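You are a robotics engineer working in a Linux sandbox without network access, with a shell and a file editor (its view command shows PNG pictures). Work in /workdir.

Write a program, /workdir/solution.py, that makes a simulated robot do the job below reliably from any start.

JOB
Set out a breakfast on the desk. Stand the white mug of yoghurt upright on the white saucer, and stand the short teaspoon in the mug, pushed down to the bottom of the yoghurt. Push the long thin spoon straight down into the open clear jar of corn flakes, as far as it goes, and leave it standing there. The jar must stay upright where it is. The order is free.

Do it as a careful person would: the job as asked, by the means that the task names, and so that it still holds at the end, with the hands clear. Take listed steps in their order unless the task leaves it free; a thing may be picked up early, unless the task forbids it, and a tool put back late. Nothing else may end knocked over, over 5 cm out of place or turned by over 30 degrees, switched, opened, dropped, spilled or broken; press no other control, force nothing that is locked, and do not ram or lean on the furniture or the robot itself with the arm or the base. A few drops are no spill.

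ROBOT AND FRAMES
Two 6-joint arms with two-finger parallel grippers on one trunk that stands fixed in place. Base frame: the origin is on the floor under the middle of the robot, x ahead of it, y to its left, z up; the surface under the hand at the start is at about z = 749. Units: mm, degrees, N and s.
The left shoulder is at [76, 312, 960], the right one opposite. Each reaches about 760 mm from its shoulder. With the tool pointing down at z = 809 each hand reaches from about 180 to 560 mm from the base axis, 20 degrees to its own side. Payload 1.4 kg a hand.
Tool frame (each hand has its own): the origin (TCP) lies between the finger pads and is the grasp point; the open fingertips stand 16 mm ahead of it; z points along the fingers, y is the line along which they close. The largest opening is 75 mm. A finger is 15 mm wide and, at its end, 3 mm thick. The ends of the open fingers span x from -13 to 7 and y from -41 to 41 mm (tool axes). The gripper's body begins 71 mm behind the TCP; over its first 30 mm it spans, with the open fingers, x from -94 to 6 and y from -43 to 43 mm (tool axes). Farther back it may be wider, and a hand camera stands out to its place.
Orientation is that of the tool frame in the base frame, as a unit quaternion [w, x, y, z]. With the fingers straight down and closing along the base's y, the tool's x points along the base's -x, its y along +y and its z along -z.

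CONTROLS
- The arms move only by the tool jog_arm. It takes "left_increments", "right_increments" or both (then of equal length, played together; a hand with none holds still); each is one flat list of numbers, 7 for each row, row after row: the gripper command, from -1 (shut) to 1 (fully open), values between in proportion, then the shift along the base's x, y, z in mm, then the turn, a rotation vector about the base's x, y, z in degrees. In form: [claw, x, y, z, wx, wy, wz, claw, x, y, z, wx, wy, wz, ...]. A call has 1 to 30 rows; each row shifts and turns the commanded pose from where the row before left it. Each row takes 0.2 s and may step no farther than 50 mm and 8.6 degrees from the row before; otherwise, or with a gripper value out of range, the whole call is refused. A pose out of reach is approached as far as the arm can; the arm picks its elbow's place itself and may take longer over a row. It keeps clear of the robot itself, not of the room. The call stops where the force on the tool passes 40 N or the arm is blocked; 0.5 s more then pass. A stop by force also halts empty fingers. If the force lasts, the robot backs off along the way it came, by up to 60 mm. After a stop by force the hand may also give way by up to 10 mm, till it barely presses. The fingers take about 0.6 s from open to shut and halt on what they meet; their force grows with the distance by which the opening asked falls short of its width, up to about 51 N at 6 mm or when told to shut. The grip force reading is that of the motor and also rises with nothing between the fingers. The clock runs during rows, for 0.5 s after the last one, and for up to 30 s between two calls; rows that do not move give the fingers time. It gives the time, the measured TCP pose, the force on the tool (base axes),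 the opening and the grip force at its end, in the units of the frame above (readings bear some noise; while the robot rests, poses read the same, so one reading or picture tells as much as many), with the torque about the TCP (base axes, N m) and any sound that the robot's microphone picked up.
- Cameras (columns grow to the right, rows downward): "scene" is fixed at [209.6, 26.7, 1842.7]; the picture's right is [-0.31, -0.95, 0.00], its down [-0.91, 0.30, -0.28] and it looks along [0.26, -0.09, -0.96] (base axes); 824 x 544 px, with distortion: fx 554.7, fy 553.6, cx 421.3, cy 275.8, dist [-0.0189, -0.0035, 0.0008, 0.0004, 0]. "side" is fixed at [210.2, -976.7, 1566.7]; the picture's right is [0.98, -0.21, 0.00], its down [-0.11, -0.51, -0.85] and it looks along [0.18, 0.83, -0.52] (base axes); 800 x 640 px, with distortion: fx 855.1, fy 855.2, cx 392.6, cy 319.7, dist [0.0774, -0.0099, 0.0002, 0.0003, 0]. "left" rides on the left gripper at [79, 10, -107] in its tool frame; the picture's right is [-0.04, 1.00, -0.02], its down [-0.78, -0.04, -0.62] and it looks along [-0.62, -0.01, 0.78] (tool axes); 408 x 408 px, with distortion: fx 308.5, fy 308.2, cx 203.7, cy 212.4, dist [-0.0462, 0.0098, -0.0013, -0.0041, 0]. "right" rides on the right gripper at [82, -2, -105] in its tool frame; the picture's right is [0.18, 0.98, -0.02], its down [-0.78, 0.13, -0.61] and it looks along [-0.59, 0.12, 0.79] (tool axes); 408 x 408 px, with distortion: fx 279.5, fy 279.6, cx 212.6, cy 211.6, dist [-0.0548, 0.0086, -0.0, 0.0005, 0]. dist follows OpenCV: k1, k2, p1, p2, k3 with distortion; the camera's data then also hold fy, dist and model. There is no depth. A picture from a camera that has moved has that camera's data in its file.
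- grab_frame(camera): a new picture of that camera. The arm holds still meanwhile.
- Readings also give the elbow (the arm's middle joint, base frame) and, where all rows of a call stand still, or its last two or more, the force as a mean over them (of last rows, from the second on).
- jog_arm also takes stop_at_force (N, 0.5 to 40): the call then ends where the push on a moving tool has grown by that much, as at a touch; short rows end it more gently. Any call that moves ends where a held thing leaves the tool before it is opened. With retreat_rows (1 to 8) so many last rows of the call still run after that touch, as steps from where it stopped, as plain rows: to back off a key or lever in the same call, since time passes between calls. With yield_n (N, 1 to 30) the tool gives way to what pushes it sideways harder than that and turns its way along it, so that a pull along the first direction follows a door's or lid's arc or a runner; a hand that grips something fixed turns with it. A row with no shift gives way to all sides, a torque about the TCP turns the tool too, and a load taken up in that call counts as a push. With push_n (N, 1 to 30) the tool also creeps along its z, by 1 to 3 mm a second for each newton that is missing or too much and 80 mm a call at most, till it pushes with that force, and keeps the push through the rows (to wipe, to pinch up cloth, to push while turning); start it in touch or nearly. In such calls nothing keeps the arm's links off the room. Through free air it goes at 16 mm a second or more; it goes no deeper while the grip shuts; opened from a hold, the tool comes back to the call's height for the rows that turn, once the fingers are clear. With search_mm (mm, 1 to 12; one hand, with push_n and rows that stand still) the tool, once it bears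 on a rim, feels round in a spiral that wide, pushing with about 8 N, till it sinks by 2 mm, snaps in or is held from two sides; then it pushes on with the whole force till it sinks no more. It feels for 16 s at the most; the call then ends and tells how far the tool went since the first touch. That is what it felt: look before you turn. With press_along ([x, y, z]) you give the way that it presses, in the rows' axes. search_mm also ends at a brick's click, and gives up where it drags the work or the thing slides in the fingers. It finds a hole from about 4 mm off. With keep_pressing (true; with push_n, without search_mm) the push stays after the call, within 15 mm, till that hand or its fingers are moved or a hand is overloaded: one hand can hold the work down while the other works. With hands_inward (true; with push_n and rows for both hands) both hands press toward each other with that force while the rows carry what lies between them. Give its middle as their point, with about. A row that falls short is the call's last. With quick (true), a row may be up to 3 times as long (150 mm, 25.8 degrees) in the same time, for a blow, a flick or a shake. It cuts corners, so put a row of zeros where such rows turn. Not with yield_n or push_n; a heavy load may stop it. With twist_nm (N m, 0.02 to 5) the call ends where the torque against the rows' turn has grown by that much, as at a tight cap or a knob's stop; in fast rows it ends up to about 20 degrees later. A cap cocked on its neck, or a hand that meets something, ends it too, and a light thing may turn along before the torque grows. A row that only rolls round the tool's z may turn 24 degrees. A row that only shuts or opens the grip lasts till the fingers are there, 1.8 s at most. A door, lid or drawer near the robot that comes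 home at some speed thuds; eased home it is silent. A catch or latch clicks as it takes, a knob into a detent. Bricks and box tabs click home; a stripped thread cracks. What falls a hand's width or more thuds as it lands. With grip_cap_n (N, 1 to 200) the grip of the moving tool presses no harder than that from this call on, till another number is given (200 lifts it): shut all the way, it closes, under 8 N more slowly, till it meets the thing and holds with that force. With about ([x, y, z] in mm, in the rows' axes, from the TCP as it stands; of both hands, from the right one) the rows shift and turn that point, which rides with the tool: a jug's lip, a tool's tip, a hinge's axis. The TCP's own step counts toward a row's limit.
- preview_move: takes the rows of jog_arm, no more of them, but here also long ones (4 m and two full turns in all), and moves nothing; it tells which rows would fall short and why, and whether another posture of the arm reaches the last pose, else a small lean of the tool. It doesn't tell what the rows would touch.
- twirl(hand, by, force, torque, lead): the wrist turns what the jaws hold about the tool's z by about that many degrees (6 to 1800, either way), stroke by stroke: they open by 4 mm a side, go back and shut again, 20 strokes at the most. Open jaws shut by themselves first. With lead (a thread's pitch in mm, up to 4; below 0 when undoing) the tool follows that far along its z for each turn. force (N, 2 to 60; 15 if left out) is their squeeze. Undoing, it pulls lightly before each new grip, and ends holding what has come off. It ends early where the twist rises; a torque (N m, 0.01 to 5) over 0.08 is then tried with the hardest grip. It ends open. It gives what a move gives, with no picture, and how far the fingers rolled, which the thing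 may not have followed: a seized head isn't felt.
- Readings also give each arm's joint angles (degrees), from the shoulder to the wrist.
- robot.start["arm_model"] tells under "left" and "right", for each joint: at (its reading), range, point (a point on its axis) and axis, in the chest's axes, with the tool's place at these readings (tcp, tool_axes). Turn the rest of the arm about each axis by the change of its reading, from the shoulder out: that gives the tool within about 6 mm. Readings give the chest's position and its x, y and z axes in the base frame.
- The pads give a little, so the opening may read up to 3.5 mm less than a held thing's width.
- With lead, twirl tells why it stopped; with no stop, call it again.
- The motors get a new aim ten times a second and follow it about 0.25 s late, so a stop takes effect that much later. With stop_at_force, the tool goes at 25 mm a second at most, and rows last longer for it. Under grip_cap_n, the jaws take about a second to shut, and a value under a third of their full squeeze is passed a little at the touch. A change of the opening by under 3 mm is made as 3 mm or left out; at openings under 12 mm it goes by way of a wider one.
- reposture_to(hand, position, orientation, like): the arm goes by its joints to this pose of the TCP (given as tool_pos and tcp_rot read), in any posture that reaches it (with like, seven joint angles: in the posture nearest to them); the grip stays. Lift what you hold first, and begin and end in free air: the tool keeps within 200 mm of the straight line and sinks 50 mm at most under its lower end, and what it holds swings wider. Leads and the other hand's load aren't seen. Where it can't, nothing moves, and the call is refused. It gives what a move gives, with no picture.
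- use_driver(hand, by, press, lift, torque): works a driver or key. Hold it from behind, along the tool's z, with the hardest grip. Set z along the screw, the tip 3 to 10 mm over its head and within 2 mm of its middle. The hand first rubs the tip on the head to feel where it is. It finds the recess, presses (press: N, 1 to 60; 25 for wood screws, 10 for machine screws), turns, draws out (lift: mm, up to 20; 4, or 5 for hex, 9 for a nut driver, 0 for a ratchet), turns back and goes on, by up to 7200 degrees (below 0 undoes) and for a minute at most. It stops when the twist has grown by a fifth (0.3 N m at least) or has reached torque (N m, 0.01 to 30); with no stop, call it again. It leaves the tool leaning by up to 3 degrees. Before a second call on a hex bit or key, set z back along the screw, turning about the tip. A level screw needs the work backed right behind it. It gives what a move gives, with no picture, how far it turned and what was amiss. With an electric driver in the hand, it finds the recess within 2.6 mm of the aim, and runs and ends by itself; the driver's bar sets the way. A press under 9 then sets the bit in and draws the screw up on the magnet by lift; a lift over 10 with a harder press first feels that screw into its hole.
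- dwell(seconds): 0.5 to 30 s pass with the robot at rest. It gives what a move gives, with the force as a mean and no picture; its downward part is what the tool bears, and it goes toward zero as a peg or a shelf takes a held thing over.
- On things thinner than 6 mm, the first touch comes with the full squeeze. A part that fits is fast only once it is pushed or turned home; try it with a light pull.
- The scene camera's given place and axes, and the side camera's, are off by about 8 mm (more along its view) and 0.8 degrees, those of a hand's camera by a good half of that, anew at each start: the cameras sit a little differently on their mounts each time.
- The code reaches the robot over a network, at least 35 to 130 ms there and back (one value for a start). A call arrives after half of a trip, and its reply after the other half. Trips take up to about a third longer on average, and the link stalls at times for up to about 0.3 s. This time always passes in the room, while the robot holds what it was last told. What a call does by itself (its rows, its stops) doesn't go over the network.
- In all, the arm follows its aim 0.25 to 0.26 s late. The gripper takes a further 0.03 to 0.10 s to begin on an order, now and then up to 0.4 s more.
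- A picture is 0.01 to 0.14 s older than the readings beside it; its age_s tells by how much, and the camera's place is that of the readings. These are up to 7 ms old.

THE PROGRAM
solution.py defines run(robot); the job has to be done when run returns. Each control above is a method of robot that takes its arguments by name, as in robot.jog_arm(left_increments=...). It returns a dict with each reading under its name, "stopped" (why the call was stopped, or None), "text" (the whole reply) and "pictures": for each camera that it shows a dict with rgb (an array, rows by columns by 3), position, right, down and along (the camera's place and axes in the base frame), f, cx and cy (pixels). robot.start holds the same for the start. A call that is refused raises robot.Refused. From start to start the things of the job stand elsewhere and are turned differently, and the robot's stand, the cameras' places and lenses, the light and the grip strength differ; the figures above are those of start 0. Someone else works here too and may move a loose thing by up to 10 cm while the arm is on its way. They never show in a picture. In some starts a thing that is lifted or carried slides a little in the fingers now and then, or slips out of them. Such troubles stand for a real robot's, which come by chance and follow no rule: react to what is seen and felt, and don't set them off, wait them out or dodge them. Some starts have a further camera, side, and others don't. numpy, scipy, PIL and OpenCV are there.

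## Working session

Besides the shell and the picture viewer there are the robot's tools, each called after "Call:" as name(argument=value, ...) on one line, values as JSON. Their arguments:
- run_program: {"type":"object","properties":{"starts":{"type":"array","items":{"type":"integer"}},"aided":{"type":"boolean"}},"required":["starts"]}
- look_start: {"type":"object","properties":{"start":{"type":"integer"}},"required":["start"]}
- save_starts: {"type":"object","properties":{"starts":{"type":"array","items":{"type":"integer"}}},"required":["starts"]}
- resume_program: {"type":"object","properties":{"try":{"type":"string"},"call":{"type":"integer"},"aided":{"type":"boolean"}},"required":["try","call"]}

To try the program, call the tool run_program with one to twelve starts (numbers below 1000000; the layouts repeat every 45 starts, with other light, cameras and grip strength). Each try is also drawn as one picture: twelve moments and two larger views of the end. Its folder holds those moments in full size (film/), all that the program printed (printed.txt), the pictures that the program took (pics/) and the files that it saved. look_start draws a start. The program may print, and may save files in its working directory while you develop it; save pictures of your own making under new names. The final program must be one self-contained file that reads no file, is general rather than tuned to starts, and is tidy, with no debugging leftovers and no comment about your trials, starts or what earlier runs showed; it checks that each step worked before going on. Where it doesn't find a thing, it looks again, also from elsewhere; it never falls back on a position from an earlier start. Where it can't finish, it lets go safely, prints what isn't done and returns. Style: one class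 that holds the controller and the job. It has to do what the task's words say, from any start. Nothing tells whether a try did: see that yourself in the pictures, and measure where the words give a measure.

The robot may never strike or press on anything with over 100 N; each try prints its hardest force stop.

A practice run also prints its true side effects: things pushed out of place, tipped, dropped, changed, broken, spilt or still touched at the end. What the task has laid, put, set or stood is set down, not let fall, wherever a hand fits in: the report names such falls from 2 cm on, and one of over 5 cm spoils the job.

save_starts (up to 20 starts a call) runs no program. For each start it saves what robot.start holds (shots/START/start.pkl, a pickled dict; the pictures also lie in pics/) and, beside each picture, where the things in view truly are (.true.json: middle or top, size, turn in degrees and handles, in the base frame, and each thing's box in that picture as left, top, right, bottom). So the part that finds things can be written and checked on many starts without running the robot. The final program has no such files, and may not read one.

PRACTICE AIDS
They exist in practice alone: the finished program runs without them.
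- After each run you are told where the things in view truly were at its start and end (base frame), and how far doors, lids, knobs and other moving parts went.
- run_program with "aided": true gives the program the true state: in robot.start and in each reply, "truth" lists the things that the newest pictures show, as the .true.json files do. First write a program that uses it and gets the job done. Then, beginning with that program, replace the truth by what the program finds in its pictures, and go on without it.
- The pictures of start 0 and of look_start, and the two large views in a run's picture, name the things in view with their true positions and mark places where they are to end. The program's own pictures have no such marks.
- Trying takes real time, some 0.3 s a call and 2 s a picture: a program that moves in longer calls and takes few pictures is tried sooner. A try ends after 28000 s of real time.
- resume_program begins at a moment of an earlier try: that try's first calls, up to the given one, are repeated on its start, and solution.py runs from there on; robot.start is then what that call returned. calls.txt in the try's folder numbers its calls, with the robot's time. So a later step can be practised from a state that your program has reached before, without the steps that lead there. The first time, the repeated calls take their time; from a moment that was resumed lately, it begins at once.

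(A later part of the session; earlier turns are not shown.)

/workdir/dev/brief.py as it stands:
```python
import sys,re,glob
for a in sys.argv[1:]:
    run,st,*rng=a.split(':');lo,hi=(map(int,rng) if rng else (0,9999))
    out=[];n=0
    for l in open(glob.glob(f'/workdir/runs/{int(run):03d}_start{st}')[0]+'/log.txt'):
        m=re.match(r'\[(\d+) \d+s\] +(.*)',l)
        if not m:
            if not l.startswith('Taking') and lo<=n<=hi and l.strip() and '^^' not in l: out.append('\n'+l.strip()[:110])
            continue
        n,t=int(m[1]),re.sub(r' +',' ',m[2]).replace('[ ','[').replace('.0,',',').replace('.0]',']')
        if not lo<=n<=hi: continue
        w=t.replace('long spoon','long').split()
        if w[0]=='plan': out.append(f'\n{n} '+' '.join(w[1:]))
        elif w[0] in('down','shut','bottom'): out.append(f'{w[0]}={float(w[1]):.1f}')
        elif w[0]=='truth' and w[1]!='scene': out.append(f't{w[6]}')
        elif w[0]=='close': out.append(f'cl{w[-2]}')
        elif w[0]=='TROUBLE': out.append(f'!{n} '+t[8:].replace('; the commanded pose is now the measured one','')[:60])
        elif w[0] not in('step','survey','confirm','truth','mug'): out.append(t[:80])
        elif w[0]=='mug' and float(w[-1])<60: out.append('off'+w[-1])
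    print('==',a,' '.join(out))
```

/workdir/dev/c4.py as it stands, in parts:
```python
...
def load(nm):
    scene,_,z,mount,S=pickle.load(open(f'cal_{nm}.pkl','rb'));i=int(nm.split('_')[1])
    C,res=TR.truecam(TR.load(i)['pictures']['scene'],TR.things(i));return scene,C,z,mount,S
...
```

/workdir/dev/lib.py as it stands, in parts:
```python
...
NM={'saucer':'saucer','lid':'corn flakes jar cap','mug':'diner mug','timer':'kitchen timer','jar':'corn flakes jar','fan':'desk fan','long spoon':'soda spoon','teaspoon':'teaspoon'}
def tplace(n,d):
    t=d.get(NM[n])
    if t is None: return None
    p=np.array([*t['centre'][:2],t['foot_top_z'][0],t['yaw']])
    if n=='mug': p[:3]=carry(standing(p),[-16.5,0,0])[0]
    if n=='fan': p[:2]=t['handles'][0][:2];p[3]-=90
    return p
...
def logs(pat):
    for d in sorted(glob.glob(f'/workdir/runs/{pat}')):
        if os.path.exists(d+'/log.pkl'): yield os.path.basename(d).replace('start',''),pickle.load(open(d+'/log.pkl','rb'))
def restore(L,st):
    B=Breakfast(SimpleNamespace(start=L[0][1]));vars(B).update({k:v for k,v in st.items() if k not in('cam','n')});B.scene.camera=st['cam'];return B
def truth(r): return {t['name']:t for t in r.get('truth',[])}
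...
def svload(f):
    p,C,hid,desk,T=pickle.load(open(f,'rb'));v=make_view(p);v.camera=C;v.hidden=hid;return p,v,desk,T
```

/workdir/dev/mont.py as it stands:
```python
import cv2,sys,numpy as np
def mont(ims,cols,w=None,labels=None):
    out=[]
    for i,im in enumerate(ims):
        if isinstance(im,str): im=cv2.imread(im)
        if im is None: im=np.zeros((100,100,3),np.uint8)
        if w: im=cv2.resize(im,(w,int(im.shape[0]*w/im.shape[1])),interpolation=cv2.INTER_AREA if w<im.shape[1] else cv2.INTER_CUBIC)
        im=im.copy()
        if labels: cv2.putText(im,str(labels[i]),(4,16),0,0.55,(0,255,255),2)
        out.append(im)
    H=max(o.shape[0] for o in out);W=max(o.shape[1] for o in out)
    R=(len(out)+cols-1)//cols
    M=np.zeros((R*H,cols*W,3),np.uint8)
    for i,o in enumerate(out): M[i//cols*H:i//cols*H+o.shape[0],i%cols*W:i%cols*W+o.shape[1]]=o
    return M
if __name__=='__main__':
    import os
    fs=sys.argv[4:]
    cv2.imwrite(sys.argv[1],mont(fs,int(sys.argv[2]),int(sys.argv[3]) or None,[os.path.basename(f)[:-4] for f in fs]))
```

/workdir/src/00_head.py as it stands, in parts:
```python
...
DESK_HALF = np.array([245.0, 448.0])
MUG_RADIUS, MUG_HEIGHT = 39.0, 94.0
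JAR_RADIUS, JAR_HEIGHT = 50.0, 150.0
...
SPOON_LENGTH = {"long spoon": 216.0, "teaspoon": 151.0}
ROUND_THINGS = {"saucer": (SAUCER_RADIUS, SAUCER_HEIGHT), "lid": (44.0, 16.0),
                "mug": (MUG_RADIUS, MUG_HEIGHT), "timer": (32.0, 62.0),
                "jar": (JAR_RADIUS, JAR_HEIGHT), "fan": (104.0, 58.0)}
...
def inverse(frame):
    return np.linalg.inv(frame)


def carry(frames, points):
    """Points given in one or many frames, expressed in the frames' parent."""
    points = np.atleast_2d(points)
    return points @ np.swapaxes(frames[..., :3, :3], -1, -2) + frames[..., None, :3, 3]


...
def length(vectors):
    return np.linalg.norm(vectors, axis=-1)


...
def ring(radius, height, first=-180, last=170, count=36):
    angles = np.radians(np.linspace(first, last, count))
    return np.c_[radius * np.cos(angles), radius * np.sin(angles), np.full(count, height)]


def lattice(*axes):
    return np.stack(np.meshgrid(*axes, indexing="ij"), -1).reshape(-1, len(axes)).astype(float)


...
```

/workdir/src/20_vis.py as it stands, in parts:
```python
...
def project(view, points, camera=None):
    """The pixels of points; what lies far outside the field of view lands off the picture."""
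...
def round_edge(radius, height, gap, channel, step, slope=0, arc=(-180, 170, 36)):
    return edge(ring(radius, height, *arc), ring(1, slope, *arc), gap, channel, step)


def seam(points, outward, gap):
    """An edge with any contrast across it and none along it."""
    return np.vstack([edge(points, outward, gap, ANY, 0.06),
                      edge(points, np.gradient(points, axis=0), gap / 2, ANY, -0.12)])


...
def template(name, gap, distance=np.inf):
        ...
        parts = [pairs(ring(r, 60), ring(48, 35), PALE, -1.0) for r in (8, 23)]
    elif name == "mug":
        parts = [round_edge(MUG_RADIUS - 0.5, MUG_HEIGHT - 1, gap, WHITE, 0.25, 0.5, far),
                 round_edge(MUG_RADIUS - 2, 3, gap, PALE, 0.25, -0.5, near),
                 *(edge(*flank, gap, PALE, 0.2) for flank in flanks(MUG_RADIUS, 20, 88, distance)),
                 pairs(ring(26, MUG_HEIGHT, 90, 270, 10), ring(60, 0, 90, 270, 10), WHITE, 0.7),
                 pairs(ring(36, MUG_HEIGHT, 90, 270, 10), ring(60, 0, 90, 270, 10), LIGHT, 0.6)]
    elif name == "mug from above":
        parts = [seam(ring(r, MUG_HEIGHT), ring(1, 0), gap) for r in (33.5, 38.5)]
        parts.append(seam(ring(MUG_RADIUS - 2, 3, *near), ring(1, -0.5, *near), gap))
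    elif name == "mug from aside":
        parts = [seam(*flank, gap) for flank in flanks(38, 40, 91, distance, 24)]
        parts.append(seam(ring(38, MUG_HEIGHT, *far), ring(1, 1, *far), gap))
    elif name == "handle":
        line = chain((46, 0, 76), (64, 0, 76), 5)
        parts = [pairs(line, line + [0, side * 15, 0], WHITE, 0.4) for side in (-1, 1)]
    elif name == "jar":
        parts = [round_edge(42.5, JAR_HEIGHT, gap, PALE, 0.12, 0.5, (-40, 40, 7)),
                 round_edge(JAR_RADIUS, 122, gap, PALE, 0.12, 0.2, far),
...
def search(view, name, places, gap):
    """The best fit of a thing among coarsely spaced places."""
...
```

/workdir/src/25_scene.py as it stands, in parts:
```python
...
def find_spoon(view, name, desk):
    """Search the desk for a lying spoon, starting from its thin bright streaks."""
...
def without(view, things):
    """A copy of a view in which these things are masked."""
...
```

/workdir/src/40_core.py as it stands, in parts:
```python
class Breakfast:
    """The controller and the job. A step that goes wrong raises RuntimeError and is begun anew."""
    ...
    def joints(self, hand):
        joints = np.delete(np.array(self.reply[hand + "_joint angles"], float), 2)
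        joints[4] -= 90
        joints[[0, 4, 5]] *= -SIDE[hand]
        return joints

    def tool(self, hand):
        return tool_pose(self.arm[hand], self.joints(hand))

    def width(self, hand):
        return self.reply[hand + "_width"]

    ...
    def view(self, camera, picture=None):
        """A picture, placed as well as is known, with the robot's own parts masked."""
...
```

View /workdir/start0/pics/000_scene.png

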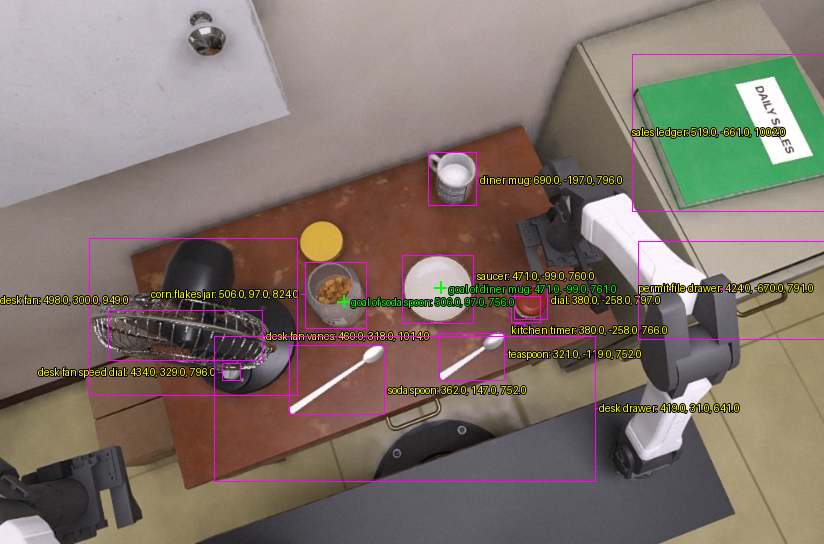

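```bash
cd /workdir/dev && export OMP_NUM_THREADS=1 OPENBLAS_NUM_THREADS=1; ls ../runs | tr '\n' ' '; cat j2.py; python3 j2.py '01[2-4]*'
cat > h1.py <<'E'
from lib import *
ims=[];lab=[]
for nm,L in logs(sys.argv[1]):
    o=[]
    for k,r,st in L[1:]:
        h=st['held']
        if not h or h.name!=sys.argv[2]: continue
        B=restore(L,st);t=truth(r).get(NM[h.name])
        F=B.tool(h.hand)@inverse(h.hold)
        if t:
            d=(np.array(t['centre'])-carry(F,[0,0,2.5])[0])@F[:3,:3]
            o.append(f"{st['n']}{k[0]} tilt {t['tilt']} model {np.degrees(np.arccos(F[2,2])):.0f} w{B.width(h.hand)}")
        if k=='scene':
            p=r['pictures'][k];v=B.view(k,p);u=project(v,F[:3,3]).astype(int)+400;R=55
            im=np.pad(p['rgb'][...,::-1],((400,400),(400,400),(0,0)))[u[1]-R:u[1]+R,u[0]-R:u[0]+R];ims.append(im);lab.append(nm[4:]+':'+str(st['n']))
    print(nm,' | '.join(o))
cv2.imwrite('m1.png',mont(ims,5,260,lab))
E
python3 h1.py '01[24]*' 'long spoon'
```

```text
004_start0 005_start0 005_start135 005_start45 005_start90 006_start0 007_start0 008_start13 008_start14 008_start2 008_start34 009_start2 010_start13 010_start2 011_start2 012_start2 012_start42 013_start2 014_start0 014_start1 014_start12 014_start20 014_start8 014_start9 015_start0 016_start0 from lib import *
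for nm,L in logs(sys.argv[1]):
    o=[];last=None
    for k,r,st in L[1:]:
        T=truth(r)
        if 'corn flakes jar' in T: J=np.array(T['corn flakes jar']['centre'])
        if 'soda spoon' in T and T['soda spoon']['tilt']>45 and T['soda spoon']['centre'][2]-J[2]<60:
            t=T['soda spoon'];c=np.array(t['centre'])-J
            if last is None or length(c-last)>1.5:
                last=c;o.append(f'{st["n"]}:{c.astype(int)} t{t["tilt"]} y{t["yaw"]:.0f} h{np.ptp(t["foot_top_z"]):.0f}')
                if st['held'] and st['held'].name=='long spoon':
                    B=restore(L,st);F=B.tool(B.held.hand)@inverse(B.held.hold);o[-1]+=f' side{np.degrees(F[2,1]):.1f}'
    print(nm,' | '.join(o[:4]))
012_2 67:[ 1 -3 37] t91 y-38 h216 side0.2
012_42 163:[ 5  5 37] t95 y31 h216 side0.0 | 177:[-15  -9  32] t110 y33 h205
014_0 109:[-2 -1 37] t89 y172 h217 side-0.6 | 123:[14 14 35] t76 y-142 h211
014_1 
014_12 146:[ 1 -3 37] t90 y136 h216 side-0.2 | 351:[ 20 -12  35] t79 y154 h213
014_20 99:[ 7 10 36] t98 y47 h214 side0.3 | 112:[-7 -9 28] t114 y53 h199
014_8 67:[-1  0 37] t90 y75 h216 side-0.1 | 81:[ 3  0 37] t90 y170 h216
014_9 226:[-3  2 37] t91 y-74 h216 side0.0 | 239:[-17  12  34] t105 y-33 h210
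012_2 41l tilt 1 model 0 w10.9 | 47s tilt 91 model 90 w10.9 | 48l tilt 91 model 90 w10.9 | 67l tilt 91 model 91 w10.9
012_42 135r tilt 2 model 0 w10.9 | 142s tilt 94 model 90 w10.9 | 143r tilt 94 model 90 w10.9 | 163r tilt 95 model 91 w10.9
014_0 46l tilt 1 model 0 w10.8 | 51l tilt 1 model 1 w10.8 | 62l tilt 0 model 0 w10.8 | 85l tilt 1 model 0 w10.8 | 89s tilt 89 model 90 w10.8 | 90l tilt 89 model 90 w10.8 | 109l tilt 89 model 90 w10.8
014_1 
014_12 82l tilt 2 model 1 w11.0 | 86l tilt 2 model 0 w11.0 | 97l tilt 1 model 1 w11.0 | 119l tilt 3 model 0 w10.7 | 123s tilt 90 model 90 w10.7 | 124l tilt 90 model 90 w10.7 | 146l tilt 90 model 91 w10.7 | 375r tilt 79 model 0 w11.0 | 379s tilt 79 model 90 w11.0 | 380r tilt 79 model 90 w11.0 | 398r tilt 79 model 90 w11.0
014_20 40l tilt 2 model 0 w10.7 | 44l tilt 1 model 0 w10.7 | 53l tilt 0 model 1 w10.7 | 75l tilt 5 model 0 w10.9 | 78s tilt 98 model 90 w10.9 | 79l tilt 98 model 90 w10.9 | 99l tilt 98 model 91 w10.9
014_8 42l tilt 1 model 0 w10.9 | 45s tilt 91 model 90 w10.9 | 46l tilt 91 model 90 w10.9 | 67l tilt 90 model 90 w10.9 | 108l tilt 90 model 0 w10.7 | 110l tilt 90 model 0 w10.7 | 119l tilt 90 model 0 w10.7
014_9 163r tilt 2 model 0 w10.5 | 167r tilt 2 model 0 w10.5 | 177r tilt 3 model 1 w10.5 | 202l tilt 5 model 0 w10.9 | 205s tilt 92 model 90 w10.9 | 206l tilt 92 model 90 w10.9 | 226l tilt 91 model 90 w10.9
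```

View /workdir/dev/m1.png

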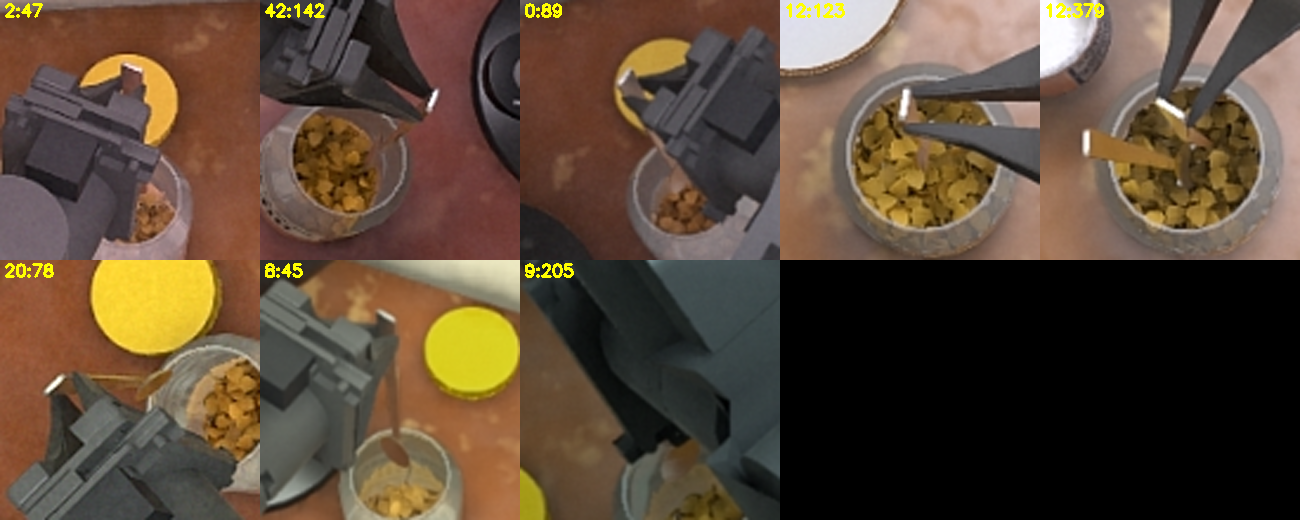

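```bash
cd /workdir/dev && export OMP_NUM_THREADS=1 OPENBLAS_NUM_THREADS=1; cat > h2.py <<'E'
from lib import *
run,st,lo,hi=map(int,sys.argv[1:5])
J=pickle.load(open(f'/workdir/runs/{run:03d}_start{st}/jog.pkl','rb'));last=None
for n,h,aim,rows,r,held in J:
    q=Breakfast.joints(SimpleNamespace(reply=r),h)
    if lo<=n<=hi: print(n,rows,'daim',aim-last[0],'dq',q-last[1],'lag',aim-q,np.int32(r[h+'_tool_pos']),r[h+'_width'])
    last=aim,q
E
python3 h2.py 14 9 203 228 | sed 's/  */ /g; s/\[ /[/g; s/-0\. /0 /g; s/\b0\././g'; python3 brief.py 12:42 14:20 14:9 14:12
```

```text
203 30 daim [-33.9 6.6 -87.9 43.1 -26.5 107.8] dq [-19.5 -30.6 -32.4 38.6 15.6 45.4] lag [-14.6 35. -56.2 6.9 -42.6 62.5] [302 62 1083] 10.9
204 27 daim [. . . . . .] dq [-14.5 35.3 -56.5 7.4 -42.4 62.6] lag [-.1 -.3 .3 -.5 -.2 -.1] [496 1 1116] 10.9
207 7 daim [-.2 -2.2 7.8 -6.1 -.3 -.2] dq [-.2 -.4 6.4 -4.5 -.1 . ] lag [-.1 -2.1 1.7 -2.1 -.4 -.3] [497 0 1088] 10.9
208 9 daim [0 -3.5 10.4 -8.9 -.2 -.2] dq [.1 -3.7 10.8 -9.4 -.1 -.4] lag [-.2 -1.9 1.3 -1.6 -.5 -.1] [495 0 1070] 10.9
209 4 daim [-.2 -.3 4.3 -3.7 -.1 .2] dq [-.2 -.3 4.3 -3.7 -.3 . ] lag [-.2 -1.9 1.3 -1.6 -.3 .1] [495 0 1052] 10.9
210 5 daim [. -.2 4.4 -4.2 .1 .2] dq [. -.4 4.7 -4.3 . . ] lag [-.2 -1.7 1.1 -1.5 -.2 .2] [494 0 1034] 10.9
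211 4 daim [0 .2 3.8 -4. .1 .1] dq [-.1 -.1 3.5 -3.9 -.1 . ] lag [-.1 -1.4 1.4 -1.7 0 .3] [494 0 1020] 10.9
212 4 daim [. .6 3. -3.1 .2 .1] dq [.1 . 3.1 -3.2 .3 .3] lag [-.2 -.8 1.3 -1.6 -.2 .1] [493 0 1007] 10.9
213 3 daim [-.1 1. 2.4 -2.8 -.2 -.2] dq [-.2 .3 2.9 -3.2 -.1 -.1] lag [-.1 -.2 .8 -1.2 -.2 . ] [492 0 993] 10.9
214 3 daim [.1 1.2 2.1 -2.7 -.1 -.1] dq [. 1.5 1.7 -2.5 . . ] lag [. -.5 1.2 -1.4 -.3 -.1] [494 0 974] 10.9
215 4 daim [. .4 2.7 -3.2 -.1 -.1] dq [. .5 2.1 -3.1 -.3 -.2] lag [.1 -.5 1.8 -1.5 -.1 0 ] [494 -1 964] 10.9
216 2 daim [. .2 1.1 -.9 .2 .1] dq [.1 . 1.4 -1.6 .3 .1] lag [0 -.4 1.5 -.8 -.2 -.1] [494 0 958] 10.9
217 2 daim [-.1 .4 .4 -.2 -.1 -.1] dq [-.1 . .9 -.8 -.1 . ] lag [. .1 1. -.2 -.2 -.1] [493 0 955] 10.9
218 2 daim [. .7 .1 -.3 0 -.1] dq [.1 .6 -.1 -.5 .1 . ] lag [-.1 .2 1.2 -.1 -.4 -.2] [494 0 951] 10.9
219 2 daim [-.1 .3 .7 -.5 -.1 -.1] dq [. .4 .2 -.6 . -.3] lag [-.2 .1 1.7 .1 -.5 . ] [495 -1 948] 10.9
220 2 daim [-.1 .1 .9 -.5 -.1 .2] dq [-.1 . .3 -.7 -.1 .1] lag [-.2 .2 2.3 .2 -.6 .2] [495 -2 948] 10.9
221 2 daim [0 .1 .6 .1 0 .1] dq [-.1 . .4 -.7 . . ] lag [-.1 .3 2.5 1.1 -.6 .3] [495 -3 948] 10.9
222 2 daim [.1 .2 .3 .7 0 .1] dq [.1 -.1 .5 -1.1 .1 . ] lag [-.1 .6 2.3 2.8 -.7 .4] [496 -3 947] 10.9
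223 5 daim [.1 -.6 -2.3 -2.8 .7 -.4] dq [. .4 -.9 .6 .1 -.1] lag [. -.4 .9 -.6 -.1 .1] [497 -4 949] 10.9
224 3 daim [. -.7 -.4 2.8 -.2 .2] dq [. -.1 -.2 .8 -.1 . ] lag [. -1. .7 1.4 -.2 .3] [496 -3 949] 10.9
225 3 daim [. -.6 -.2 2. -.1 .2] dq [. -.2 -.6 2. . .3] lag [. -1.3 1.1 1.5 -.4 .3] [494 -1 949] 10.9
227 5 daim [. . . . . .] dq [. . . 1.3 -.1 . ] lag [. -1.3 1.1 .2 -.3 .3] [491 0 945] 35.9
228 3 daim [. -.8 -2.2 1.7 .1 . ] dq [. -.3 -2. 3. -.2 . ] lag [.1 -1.9 .9 -1.1 .1 .3] [491 1 954] 35.9
== 12:42 
3 long right True 23.76 [0.2 -0. -1. ] [-84. 0. 18.] 
23 long right True 25.28 [0.2 -0. -1. ] [-84. 0. 18.] cl0.92 down=-1.0 shut=11.0 !38 stopped in row 4 (right hand): the held thing left the tool 
44 long right True 23.5 [-0. -0. -1.] [-81.8 -4.4 16. ] cl0.67 down=3.7 shut=0.0 !60 the fingers have no proper hold of the long spoon 
62 long right True 28.5 [0. -0. -1.] [-81. 0. 16.] cl0.78 down=0.3 shut=10.9 !75 stopped in row 3 (right hand): the held thing left the tool 
81 long right True 28.5 [0. -0. -1.] [-81. 0. 16.] cl0.75 down=0.0 shut=10.9 !96 stopped in row 3 (right hand): the held thing left the tool 
101 long right True 28.5 [0. -0. -1.] [-81. 0. 16.] cl0.22 down=-0.3 shut=0.0 !117 the fingers have no proper hold of the long spoon 
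119 long right True 30.0 [0.2 -0. -1. ] [-84. 0. 18.] cl0.94 down=-1.4 shut=10.9 t2 t94 bottom=-4.2 t95 
177 mug right True 20.0 [0.3 0.7 -0.6] [-32.7 9.5 89.6] cl0.3 down=1.5 shut=5.8 t3 t8 bottom=4.2 t10 
218 teaspoon right True 30.0 [0.2 -0. -1. ] [-51.5 0. 18. ] cl0.96 down=-1.7 shut=10.9 t1 t92 bottom=-5.2 t93
== 14:20 
3 long left False 10.75 [-0.6 -0. -0.8] [17.4 0. 17.1] 
23 long left False 10.71 [-0.6 -0. -0.8] [17.4 0. 17.1] cl0.92 down=-0.4 shut=10.7 t2 t1 bottom=0.4 t0 
60 long left True 30.0 [0.2 -0. -1. ] [-84. 0. 18.] cl0.94 down=1.5 shut=10.9 t5 t98 bottom=-4.2 t98 
112 mug left True 20.51 [-0.6 0.2 -0.8] [-7.7 -33.4 90.8] cl0.55 down=0.2 shut=5.2 t2 t3 bottom=1.0 t3 off13.52 
160 mug left True 30.0 [-0. -0. -1.] [-24.1 24.2 92. ] cl0.61 down=-0.5 shut=7.6 t1 t1 bottom=0.0 t1 off4.04 
200 teaspoon left True 19.21 [0.2 -0. -1. ] [-51.5 0. 18. ] cl0.93 down=1.1 shut=10.9 t1 t89 bottom=-2.3 t90 off10.4 
249 mug left True -999.0 [0. 0. -1.] [-3. -34. 92.] !249 no hand has room to bring the mug to the saucer off10.5 
250 mug left True -999.0 [0. 0. -1.] [-3. -34. 92.] !250 no hand has room to bring the mug to the saucer off10.5 
251 mug left True -999.0 [0. 0. -1.] [-3. -34. 92.] !251 no hand has room to bring the mug to the saucer off9.48
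== 14:9 
3 long right False 2.35 [-0.5 0.2 -0.8] [-37.3 -4. 17.1] 
23 long right False 4.55 [-0.5 0.3 -0.8] [-37.8 -6.3 17. ] cl0.98 down=3.6 shut=0.0 !40 the fingers have no proper hold of the long spoon 
42 long right False -8.28 [-0.5 0.3 -0.8] [-37.8 -6.3 17. ] cl0.98 down=3.4 !56 stopped in row 2 (right hand): the force on the tool passed  
59 long left False -1.72 [0. 0.1 -1. ] [57. -2.2 15.8] 
80 long left False 2.79 [0. 0.1 -1. ] [57. -2.2 15.8] cl0.81 down=4.4 shut=21.8 !102 the fingers have no proper hold of the long spoon 
105 long left False 2.87 [0. 0.1 -1. ] [57. -2.2 15.8] cl0.84 down=3.8 shut=21.8 !122 the fingers have no proper hold of the long spoon 
125 long left False 3.6 [0. 0.1 -1. ] [57. -2.2 15.8] cl0.81 down=3.9 shut=21.8 !143 the fingers have no proper hold of the long spoon 
146 long right False 3.21 [-0.6 0.1 -0.8] [53.4 -2.4 17. ] cl0.81 down=2.4 shut=10.5 t2 t2 bottom=1.5 t3 
183 long left True 18.56 [0.6 0.1 -0.8] [-92.5 -2.9 20.4] cl0.99 down=-3.4 shut=10.9 t5 t92 bottom=1.1 t91 
239 mug right True 22.0 [0.6 -0.3 -0.8] [-20.6 -27.3 90.8] cl0.6 down=-3.8 shut=6.2 t1 t1 bottom=-4.2 t1 off1.07 
289 teaspoon right True 30.0 [0.2 -0. -1. ] [-51.5 0. 18. ] cl0.95 down=1.2 shut=10.9 t1 t90 bottom=-2.0 t90 off1.34
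== 14:12 
3 long left False 1.58 [-0.2 0.1 -1. ] [-43.9 -2.1 17.1] 
62 long left False -2.78 [0.6 -0. -0.8] [51.5 0. 20.6] cl0.6 down=-0.1 shut=11.0 t2 t2 bottom=-0.3 t1 
103 long left True 17.37 [0. -0.1 -1. ] [-81. 2.2 15.8] cl0.98 down=5.4 shut=10.7 t3 t90 bottom=-2.5 t90 
159 mug right True 18.6 [0.6 0.5 -0.5] [-22.2 25.8 89.6] cl0.49 down=0.1 shut=11.3 t13 !183 stopped in row 6 (right hand): the held thing left the tool 
216 mug right True 18.79 [-0.6 0. -0.8] [4.2 34. 90.8] cl0.57 down=-3.2 shut=8.1 t1 !240 the saucer is no longer where it was t2 bottom=0.9 t1 
305 long left True 18.98 [0.2 -0. -1. ] [-84. 0. 18.] cl0.22 !311 the long spoon is no longer where it was 
355 long right True 30.0 [0.2 -0. -1. ] [-84. 0. 18.] cl0.95 down=2.2 shut=11.0 t79 t79 bottom=-25.7 t79 
453 mug right True 22.0 [0.3 -0.6 -0.8] [-31.5 -13.4 90.8] cl0.58 down=-0.1 shut=7.0 t2 !481 the saucer is no longer where it was t1 bottom=0.9 t0 
501 mug right True 22.0 [0.3 -0.6 -0.8] [-31.5 -13.4 90.8] cl0.52 down=0.9 shut=7.0 t0 t1 bottom=-0.6 t1 off3.73 off3.64 !588 the teaspoon is nowhere to be seen off3.69 off3.71 !628 the teaspoon is nowhere to be seen off3.79 off3.57 !668 the teaspoon is nowhere to be seen off3.66 off3.65 !708 the teaspoon is nowhere to be seen off3.6 off3.51 !749 the teaspoon is nowhere to be seen off7.64 off3.53 !790 the teaspoon is nowhere to be seen off3.53 off3.69 
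831 teaspoon left True -999.0 [-0.6 0.1 -0.8] [-58.2 -1.7 17. ] !831 no hand has room to bring the teaspoon to the mug off3.62 off3.72 
871 teaspoon right True 30.0 [0.2 -0. -1. ] [-51.5 0. 18. ] cl0.53 down=1.8 shut=0.0 !886 the fingers have no proper hold of the teaspoon off3.59 off3.77 !927 the teaspoon is nowhere to be seen off3.7 
Not done: the teaspoon has not been brought to the mug.
```

```bash
cd /workdir/dev && export OMP_NUM_THREADS=1 OPENBLAS_NUM_THREADS=1; python3 h2.py 14 8 44 60 | sed 's/  */ /g; s/\[ /[/g; s/-0\. /0 /g; s/\b0\././g' | cut -c1-125;  python3 h2.py 14 12 163 184 | sed 's/  */ /g; s/\[ /[/g; s/-0\. /0 /g; s/\b0\././g' | cut -c1-125
```

```text
44 6 daim [. . . . . .] dq [3.1 6.8 .5 -10.7 -4.6 4.7] lag [0 . .2 .2 -.4 -.4] [528 126 1125] 10.9
47 4 daim [-.1 .5 3.2 -3.3 -.5 -.4] dq [. .4 3.2 -2.4 . -.4] lag [-.1 .1 .2 -.6 -.9 -.4] [527 126 1104] 10.9
48 5 daim [-.2 1. 3.8 -5.6 -.6 0 ] dq [-.2 .8 3.5 -5.1 -1.1 -.2] lag [-.1 .3 .6 -1.1 -.4 -.3] [528 127 1089] 10.9
49 4 daim [0 1.2 3. -4.1 .5 .2] dq [-.1 1.5 2.9 -4.4 .1 -.1] lag [0 . .6 -.8 0 0 ] [529 125 1070] 10.9
50 4 daim [. 1.2 3. -4.1 .3 .2] dq [.1 1.2 3.3 -4.7 .2 .3] lag [-.1 . .4 -.2 .1 -.1] [528 126 1051] 10.9
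51 4 daim [-.1 1.7 2.4 -3.8 .1 -.1] dq [-.2 1.6 2.2 -3.3 .4 . ] lag [. .1 .5 -.7 -.2 -.1] [528 124 1034] 10.9
52 4 daim [. 2.2 2.5 -4.9 -.4 -.1] dq [.1 2.2 2.3 -4.4 . . ] lag [-.1 .1 .7 -1.2 -.6 -.2] [529 124 1015] 10.9
53 5 daim [-.1 2.4 2.4 -5.1 -.4 -.1] dq [-.1 2.2 2.7 -5.3 -.5 -.1] lag [-.1 .3 .4 -1. -.5 -.2] [527 125 997] 10.9
54 4 daim [-.1 2.9 1.4 -4.3 . 0 ] dq [-.1 2.9 1.5 -4.5 -.1 . ] lag [-.1 .3 .3 -.8 -.4 -.2] [528 123 979] 10.9
55 4 daim [0 2.4 1.1 -3.3 .1 0 ] dq [-.1 2.2 1.3 -4.2 . . ] lag [-.1 .5 .2 .1 -.3 -.2] [529 123 968] 10.9
56 2 daim [. 1. .2 -.3 .1 0 ] dq [. .9 .2 -.8 . -.1] lag [0 .6 .2 .6 -.3 -.2] [529 123 962] 10.9
57 2 daim [. .1 . .5 .1 .1] dq [. .1 . . . . ] lag [. .6 .2 1.1 -.2 -.1] [529 123 961] 10.9
58 2 daim [. .7 .3 -.5 . .1] dq [. .8 . -.5 . . ] lag [. .5 .5 1. -.2 0 ] [529 123 957] 10.9
59 2 daim [. .8 .6 -1.2 . .1] dq [.2 .5 .3 -1.2 . . ] lag [-.1 .8 .8 1. -.2 .1] [530 123 955] 10.9
60 2 daim [-.2 .5 .4 -.4 . .1] dq [-.3 .3 .4 -1. . . ] lag [0 1. .9 1.6 -.1 .1] [529 122 954] 10.9
163 2 daim [.1 . -.7 .5 0 0 ] dq [. .3 -.7 .7 -.3 -.3] lag [.4 .6 -.4 .3 -.1 -.4] [677 -13 882] 46.1
164 2 daim [.1 -.3 . -.2 .3 .3] dq [.1 . . -.2 . . ] lag [.3 .4 -.3 .3 .2 -.1] [677 -11 882] 46.1
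167 4 daim [0 1. 2.3 -3.6 .3 .3] dq [.1 .8 1.1 -2.6 .1 .2] lag [.2 .5 .9 -.6 .4 0 ] [679 -10 872] 46.1
168 3 daim [-.1 .6 1.7 -1.8 .2 .1] dq [. .5 2.9 -3. .3 .2] lag [.1 .6 -.3 .5 .2 -.1] [676 -11 855] 46.1
169 2 daim [-.1 .9 -.4 -.4 -.1 -.1] dq [-.1 .5 .1 -.3 -.1 . ] lag [.1 1. -.8 .4 .2 -.2] [676 -13 849] 46.1
170 2 daim [0 .7 -.3 -.6 0 -.1] dq [. .7 -.4 -.4 . . ] lag [.1 1. -.7 .2 .2 -.3] [678 -12 845] 46.1
171 5 daim [. . . . . .] dq [. . -.1 -.4 .1 -.3] lag [.1 1. -.6 .6 .1 0 ] [680 -12 847] 11.3
172 2 daim [-.1 -1. .6 -.6 -.1 . ] dq [. .1 -.4 .3 . .1] lag [. -.1 .4 -.3 . -.1] [680 -12 848] 11.3
173 3 daim [0 -1.7 -1. 3.1 -.1 .1] dq [-.1 -.5 . 1.2 . .2] lag [.1 -1.3 -.6 1.6 -.1 -.2] [678 -14 849] 11.3
174 3 daim [.1 -1.4 -1.2 2.3 -.1 -.1] dq [. -.4 -1.3 4.3 -.1 -.4] lag [.2 -2.3 -.5 -.5 -.1 .1] [671 -16 852] 11.3
175 3 daim [.1 -1.1 -.1 -1.7 0 .3] dq [. -.4 .6 -.2 . .4] lag [.2 -3. -1.2 -2. -.1 0 ] [670 -16 852] 11.3
176 3 daim [.1 -.7 -.8 -1.4 0 -.1] dq [.1 -.9 -2.7 .1 . -.2] lag [.2 -2.8 .7 -3.5 -.1 .1] [680 -11 882] 3.8
178 8 daim [.2 -5.5 11. -5.5 2.3 1.8] dq [.2 -5.7 11.9 -7.5 1.7 1.6] lag [.3 -2.7 -.2 -1.5 .4 .3] [668 -16 881] 2.9
179 10 daim [.5 -7.2 13.3 -5.7 4.2 2.8] dq [.5 -7.1 12.6 -4.5 4.2 2.8] lag [.2 -2.8 .5 -2.7 .4 .3] [645 -29 880] 2.9
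180 9 daim [.4 -6. 12. -7.1 3.6 2.5] dq [.3 -6.2 12.3 -7.1 3.3 2.7] lag [.4 -2.6 .2 -2.6 .7 . ] [624 -42 879] 2.9
181 8 daim [.7 -5. 9.2 -4.8 4.1 2.2] dq [.8 -5.1 9.5 -4.8 3.9 2.2] lag [.2 -2.5 -.1 -2.6 .9 .1] [603 -52 878] 2.9
182 7 daim [.5 -4.6 8.1 -3.9 3.9 2.5] dq [.5 -4.8 8.4 -4.3 3.8 2.7] lag [.2 -2.3 -.5 -2.2 1. -.2] [583 -64 879] 2.9
183 6 daim [.6 -4.1 7.2 -2.9 4. 2.2] dq [.6 -6. 6.4 -4.5 4. 2.1] lag [.2 -.4 .3 -.7 1. 0 ] [573 -73 906] .0
184 4 daim [-.2 -1.6 -1.8 4.2 -1. . ] dq [. -1.3 -.8 3.1 -.1 . ] lag [. -.8 -.7 .5 .1 . ] [570 -74 914] .0
```

```bash
cd /workdir/dev && export OMP_NUM_THREADS=1 OPENBLAS_NUM_THREADS=1; cat > s3.py <<'E'
from lib import *
ims=[];lab=[]
for f in sorted(glob.glob('sv/*.pkl')):
    p,v,desk,T=svload(f);m,s=tplace('mug',T),tplace('saucer',T)
    if length((m-s)[:2])>120: continue
    u=project(v,m[:3]+50*UP);R=50;k=5
    im=cv2.resize(p['rgb'][...,::-1],None,fx=k,fy=k,interpolation=cv2.INTER_CUBIC)
    u=np.int32(u*k);c=im[u[1]-R*k:u[1]+R*k,u[0]-R*k:u[0]+R*k].astype(np.float32)
    hi=np.percentile(c,99);c=np.uint8(np.clip((c-0.55*hi)/(0.47*hi)*255,0,255))
    ims.append(c);lab.append(f[3:-4])
print(lab)
sel=[0,2,4,6,8,9,11,13,14,16]
cv2.imwrite('m1.png',mont([ims[i] for i in sel],5,300,[lab[i] for i in sel]))
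E
python3 s3.py
```

```text
['012_2_148', '012_2_211', '012_42_218', '012_42_262', '014_0_190', '014_0_238', '014_12_188', '014_12_266', '014_12_355', '014_12_412', '014_12_549', '014_1_142', '014_1_156', '014_1_362', '014_1_406', '014_20_160', '014_20_200', '014_20_249', '014_8_406', '014_8_530', '014_8_782', '014_9_289', '014_9_335']
```

View /workdir/dev/m1.png

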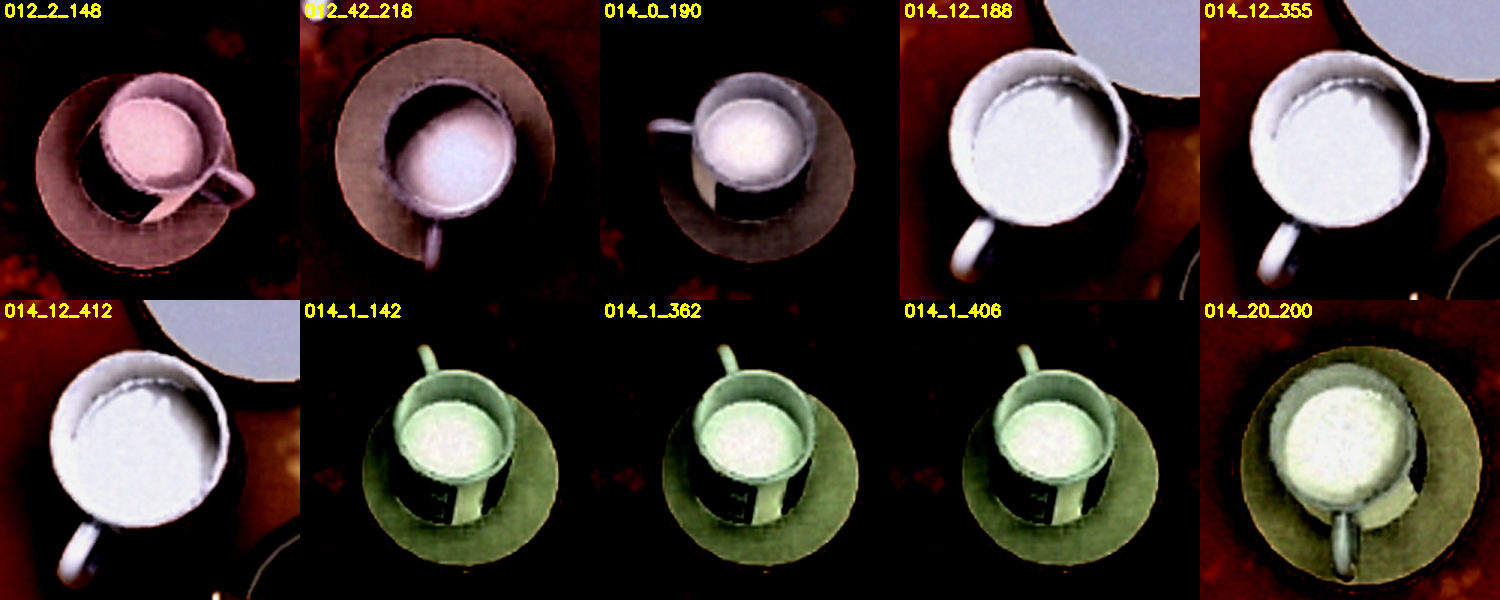

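```bash
cd /workdir/dev && export OMP_NUM_THREADS=1 OPENBLAS_NUM_THREADS=1; cat > s4.py <<'E'
from lib import *
import lib
old=lib.template
far, near = (-90, 90, 19), (115, 245, 9)
V={
'old':lambda g,d:old('mug from above',g,d),
'rim':lambda g,d:round_edge(39,93,g,LIGHT,0.06),
'rim+y':lambda g,d:np.vstack([round_edge(39,93,g,LIGHT,0.06),round_edge(32,67,g,LIGHT,0.06,0,far)]),
'rim+y+f':lambda g,d:np.vstack([round_edge(39,93,g,LIGHT,0.06),round_edge(32,67,g,LIGHT,0.06,0,far),round_edge(37,5,g,LIGHT,-0.06,-.5,near)]),
'rim+y+f2':lambda g,d:np.vstack([round_edge(39,93,g,LIGHT,0.03),round_edge(32,67,g,LIGHT,0.03,0,far),round_edge(37,5,g,LIGHT,-0.03,-.5,near)]),
'rim+y+fW':lambda g,d:np.vstack([round_edge(39,93,g,WHITE,0.03),round_edge(32,67,g,WHITE,0.03,0,far),round_edge(37,5,g,LIGHT,-0.03,-.5,near)]),
}
D=[svload(f)[1:] for f in sorted(glob.glob('sv/*.pkl'))]
for k,fn in V.items():
    lib.template=lambda n,g,d=np.inf:fn(g,d)
    E=[];F=[];N=[]
    for v,desk,T in D:
        m,s=tplace('mug',T),tplace('saucer',T);on=length((m-s)[:2])<30
        if not on and len(N)>len(E):continue
        r=search(v,'mug from above',s+lattice(range(-36,37,3),range(-36,37,3),[9],[0]),3)
        if on: E.append(length((r.place-m)[:2]));F.append(r.fit)
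        else: N.append(r.fit)
    print(k,np.array(E),'fit %.2f..%.2f false %.2f'%(min(F),max(F),max(N)))
print('true off',np.array([o for v,desk,T in D if (o:=length((tplace('mug',T)-tplace('saucer',T))[:2]))<30]))
E
python3 s4.py
```

```text
old [2.  2.1 1.5 1.5 2.9 2.8 0.5 1.8 2.  1.8 1.9 5.6 2.9 2.8 7.3 6.2 7.4 0.5 1.5] fit 0.38..0.58 false 0.20
rim [ 1.9  1.8 27.7 27.7  2.2  2.3  0.7  2.   2.   2.2  2.5  9.1  1.5  1.2  2.7  3.9  3.1  0.7  0.7] fit 0.57..1.00 false 0.62
rim+y [ 3.   3.1 23.2 20.7  1.   1.4  2.7  1.3  1.2  1.3  1.3  1.1  1.6  1.3  0.8  0.8  1.5  1.7  1.8] fit 0.45..0.93 false 0.54
rim+y+f [ 2.8  3.  20.6 20.6  0.8  1.2 19.6  1.2  1.2  1.2  1.2 13.7 11.5  1.2  0.9  0.8  1.8  1.9  1.5] fit 0.40..0.89 false 0.40
rim+y+f2 [ 2.9  3.  20.4 20.5  1.2  1.5 20.1  1.4  1.5  1.4  1.5 13.1  1.3  1.1  1.1  1.1  1.8 23.3  2.4] fit 0.45..0.92 false 0.50
rim+y+fW [ 3.1  3.2 20.3 20.5  0.6  1.2  2.5  1.4  1.4  1.4  1.5 13.5  1.3  1.2  0.7  0.6  1.5 22.8  2.6] fit 0.48..0.91 false 0.58
true off [ 3.   3.   5.7  5.7  4.6  4.6  3.3  8.2  8.2  8.2  8.2  5.2  3.8  3.8 11.5  2.6  4.   0.6  0.6]
```

```bash
cd /workdir/dev && export OMP_NUM_THREADS=1 OPENBLAS_NUM_THREADS=1; python3 - <<'E'
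s=open('s4.py').read()
a=s.index("V={");b=s.index("D=[")
s=s[:a]+'''O=lambda g,d:old('mug from above',g,d)
R=lambda r,z,g,arc=(-180,170,36),sl=0:seam(ring(r,z,*arc),ring(1,sl,*arc),g)
V={
'old+ys':lambda g,d:np.vstack([O(g,d),R(32,67,g,(-80,80,30))]),
'old+y':lambda g,d:np.vstack([O(g,d),round_edge(32,67,g,LIGHT,0.06,0,(-80,80,30))]),
'old+rim+y':lambda g,d:np.vstack([O(g,d),round_edge(39,93,g,LIGHT,0.06),round_edge(32,67,g,LIGHT,0.06,0,far)]),
'o+ys+f':lambda g,d:np.vstack([R(39,93,g),R(32,67,g,far),R(37,3,g,near,-.5)]),
'o+ys+f+':lambda g,d:np.vstack([R(39,93,g),R(32,67,g,far),R(37,3,g,(100,260,17),-.5)]),
}
'''+s[b:]
open('s4.py','w').write(s)
E
python3 s4.py
```

```text
old+ys [ 2.5  2.4  1.9  2.2  1.7  2.3  5.5  1.1  1.1  1.2  1.1 12.3  2.6  1.1  1.9  0.7  1.5  1.6  1.1] fit 0.42..0.57 false 0.21
old+y [ 2.5  2.3  1.9  2.1  2.1  2.5  5.5  1.1  1.   1.1  1.3 12.2  2.7  1.   2.4  0.5  1.3  6.1  5.1] fit 0.47..0.61 false 0.24
old+rim+y [ 2.2  2.2  1.1  1.2  2.   1.1  0.7  1.7  1.6  1.5  1.6 10.2  2.6  1.   1.9  0.9  1.8  1.4  1.7] fit 0.43..0.63 false 0.27
o+ys+f [2.5 3.  2.2 5.6 0.8 1.1 0.2 1.3 1.3 1.3 1.2 1.3 2.2 1.9 0.2 0.4 1.3 1.  1. ] fit 0.41..0.60 false 0.18
o+ys+f+ [2.3 2.2 2.3 2.3 1.1 1.2 0.2 1.2 1.2 1.1 1.2 1.1 1.9 1.7 0.7 0.5 1.4 0.3 1. ] fit 0.37..0.57 false 0.18
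true off [ 3.   3.   5.7  5.7  4.6  4.6  3.3  8.2  8.2  8.2  8.2  5.2  3.8  3.8 11.5  2.6  4.   0.6  0.6]
```

```bash
cd /workdir && export OMP_NUM_THREADS=1 OPENBLAS_NUM_THREADS=1; cp -r src dev/src_v2; python3 - <<'E'
import re
def sub(f,a,b):
    s=open(f).read();assert s.count(a)==1,(f,a,s.count(a));open(f,'w').write(s.replace(a,b))
sub('src/20_vis.py','''        parts = [seam(ring(r, MUG_HEIGHT), ring(1, 0), gap) for r in (33.5, 38.5)]
        parts.append(seam(ring(MUG_RADIUS - 2, 3, *near), ring(1, -0.5, *near), gap))
''','''        arcs = ((MUG_RADIUS, MUG_HEIGHT - 1, 0, ()), (MUG_RADIUS - 7, YOGHURT_LEVEL, 0, far),
                (MUG_RADIUS - 2, 3, -0.5, (100, 260, 17)))
        parts = [seam(ring(r, z, *arc), ring(1, slope, *arc), gap) for r, z, slope, arc in arcs]
''')
sub('src/00_head.py','MUG_RADIUS, MUG_HEIGHT = 39.0, 94.0','MUG_RADIUS, MUG_HEIGHT, YOGHURT_LEVEL = 39.0, 94.0, 67.0')
E
cat > dev/ed.py <<'E'
def sub(f,a,b):
    import glob
    f=glob.glob(f'/workdir/src/{f}*')[0] if f[0].isdigit() else f
    s=open(f).read();assert s.count(a)==1,(f,a[:60],s.count(a));open(f,'w').write(s.replace(a,b))
def between(f,a,b,new):
    import glob
    f=glob.glob(f'/workdir/src/{f}*')[0] if f[0].isdigit() else f
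    s=open(f).read();assert s.count(a)==1,(f,a,s.count(a));i=s.index(a);j=s.index(b,i+len(a)) if b else len(s);open(f,'w').write(s[:i]+new+s[j:])
E
cd dev; cat > s5.py <<'E'
from lib import *
def one(f):
    p,v,desk,T=svload(f);W={n:tplace(n,T) for n in NM};o=[]
    R={n:W[n] for n in ROUND_THINGS}
    for n in SPOON_LENGTH:
        lying=T[NM[n]]['tilt']<20
        r=find_spoon(without(v,R),n,desk)
        other=[k for k in SPOON_LENGTH if k!=n][0]
        what='ok' if lying and length((r.place-W[n])[:2])<6 else 'OTHER' if length((r.place-W[other])[:2])<45 and T[NM[other]]['tilt']<20 else 'none'
        o.append(f'{n[:3]}{"L" if lying else "-"} {what} {r.fit:.2f} {r.seen:.1f} {r.score:.2f}')
    return f[7:-4]+' '+' | '.join(o)
from multiprocessing import Pool
for o in Pool(2).imap(one,sorted(glob.glob('sv/*.pkl'))[::2]): print(o)
E
python3 s5.py
```

```text
multiprocessing.pool.RemoteTraceback: 
"""
Traceback (most recent call last):
  File "/workdir/dev/s5.py", line 7, in one
    r=find_spoon(without(v,R),n,desk)
                 ~~~~~~~^^^^^
  File "/workdir/src/25_scene.py", line 119, in without
    for part in bulk(name, place):
                ~~~~^^^^^^^^^^^^^
  File "/workdir/src/25_scene.py", line 3, in bulk
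    frame = standing(place)
  File "/workdir/src/00_head.py", line 93, in standing
    return hinge(2, places[..., 3], places[..., :3])
                    ~~~~~~^^^^^^^^
IndexError: too many indices for array: array is 0-dimensional, but 1 were indexed
"""

The above exception was the direct cause of the following exception:

Traceback (most recent call last):
  File "/workdir/dev/s5.py", line 13, in <module>
    for o in Pool(2).imap(one,sorted(glob.glob('sv/*.pkl'))[::2]): print(o)
             ~~~~~~~~~~~~^^^^^^^^^^^^^^^^^^^^^^^^^^^^^^^^^^^^^^^^
IndexError: too many indices for array: array is 0-dimensional, but 1 were indexed
```

```bash
cd /workdir/dev && export OMP_NUM_THREADS=1 OPENBLAS_NUM_THREADS=1; sed -i 's/for n in ROUND_THINGS}/for n in ROUND_THINGS if W[n] is not None}/' s5.py; python3 s5.py 2>&1 | tail -30
```

```text
13_3 lonL ok 0.95 1.0 0.48 | teaL OTHER 0.86 1.0 0.46
2_3 lonL ok 0.96 1.0 0.52 | teaL OTHER 0.88 1.0 0.51
2_148 lon- OTHER 0.68 1.0 0.33 | teaL ok 0.95 1.0 0.49
2_3 lonL ok 0.96 1.0 0.52 | teaL OTHER 0.88 1.0 0.51
42_101 lonL ok 0.91 1.0 0.45 | teaL OTHER 0.82 1.0 0.37
42_177 lon- OTHER 0.61 1.0 0.22 | teaL ok 0.84 1.0 0.37
42_262 lon- none 0.44 1.0 0.27 | tea- none 0.48 1.0 0.30
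42_81 lonL ok 0.91 1.0 0.45 | teaL ok 0.84 1.0 0.37
0_190 lon- OTHER 0.68 1.0 0.32 | teaL ok 0.95 1.0 0.48
0_3 lonL ok 0.97 1.0 0.56 | teaL OTHER 0.87 1.0 0.52
12_103 lonL ok 0.88 0.9 0.39 | teaL OTHER 0.82 0.9 0.41
12_188 lon- none 0.37 1.0 0.13 | teaL ok 0.60 1.0 0.19
12_3 lonL ok 0.70 1.0 0.25 | teaL ok 0.62 1.0 0.20
12_412 lon- none 0.27 1.0 0.16 | tea- none 0.26 1.0 0.16
12_549 lon- none 0.26 1.0 0.15 | tea- none 0.26 1.0 0.16
1_156 lonL ok 0.98 1.0 0.62 | teaL OTHER 0.89 1.0 0.56
1_4 lonL ok 0.98 1.0 0.62 | teaL OTHER 0.88 1.0 0.57
1_44 lonL ok 0.97 1.0 0.62 | teaL OTHER 0.89 1.0 0.56
20_112 lon- none 0.53 1.0 0.30 | teaL ok 0.91 1.0 0.43
20_200 lon- none 0.53 1.0 0.30 | teaL ok 0.91 1.0 0.43
20_3 lonL ok 0.94 1.0 0.56 | teaL OTHER 0.82 1.0 0.51
8_126 lon- OTHER 0.68 1.0 0.32 | teaL ok 0.96 1.0 0.48
8_406 lon- OTHER 0.68 1.0 0.32 | teaL ok 0.96 1.0 0.48
8_782 lon- none 0.22 0.6 0.10 | tea- none 0.31 1.0 0.14
9_125 lonL ok 0.92 1.0 0.47 | teaL OTHER 0.83 1.0 0.43
9_239 lon- OTHER 0.63 1.0 0.25 | teaL ok 0.88 1.0 0.37
9_3 lonL ok 0.92 1.0 0.45 | teaL OTHER 0.83 1.0 0.42
9_42 lonL ok 0.92 1.0 0.46 | teaL OTHER 0.83 1.0 0.44
```

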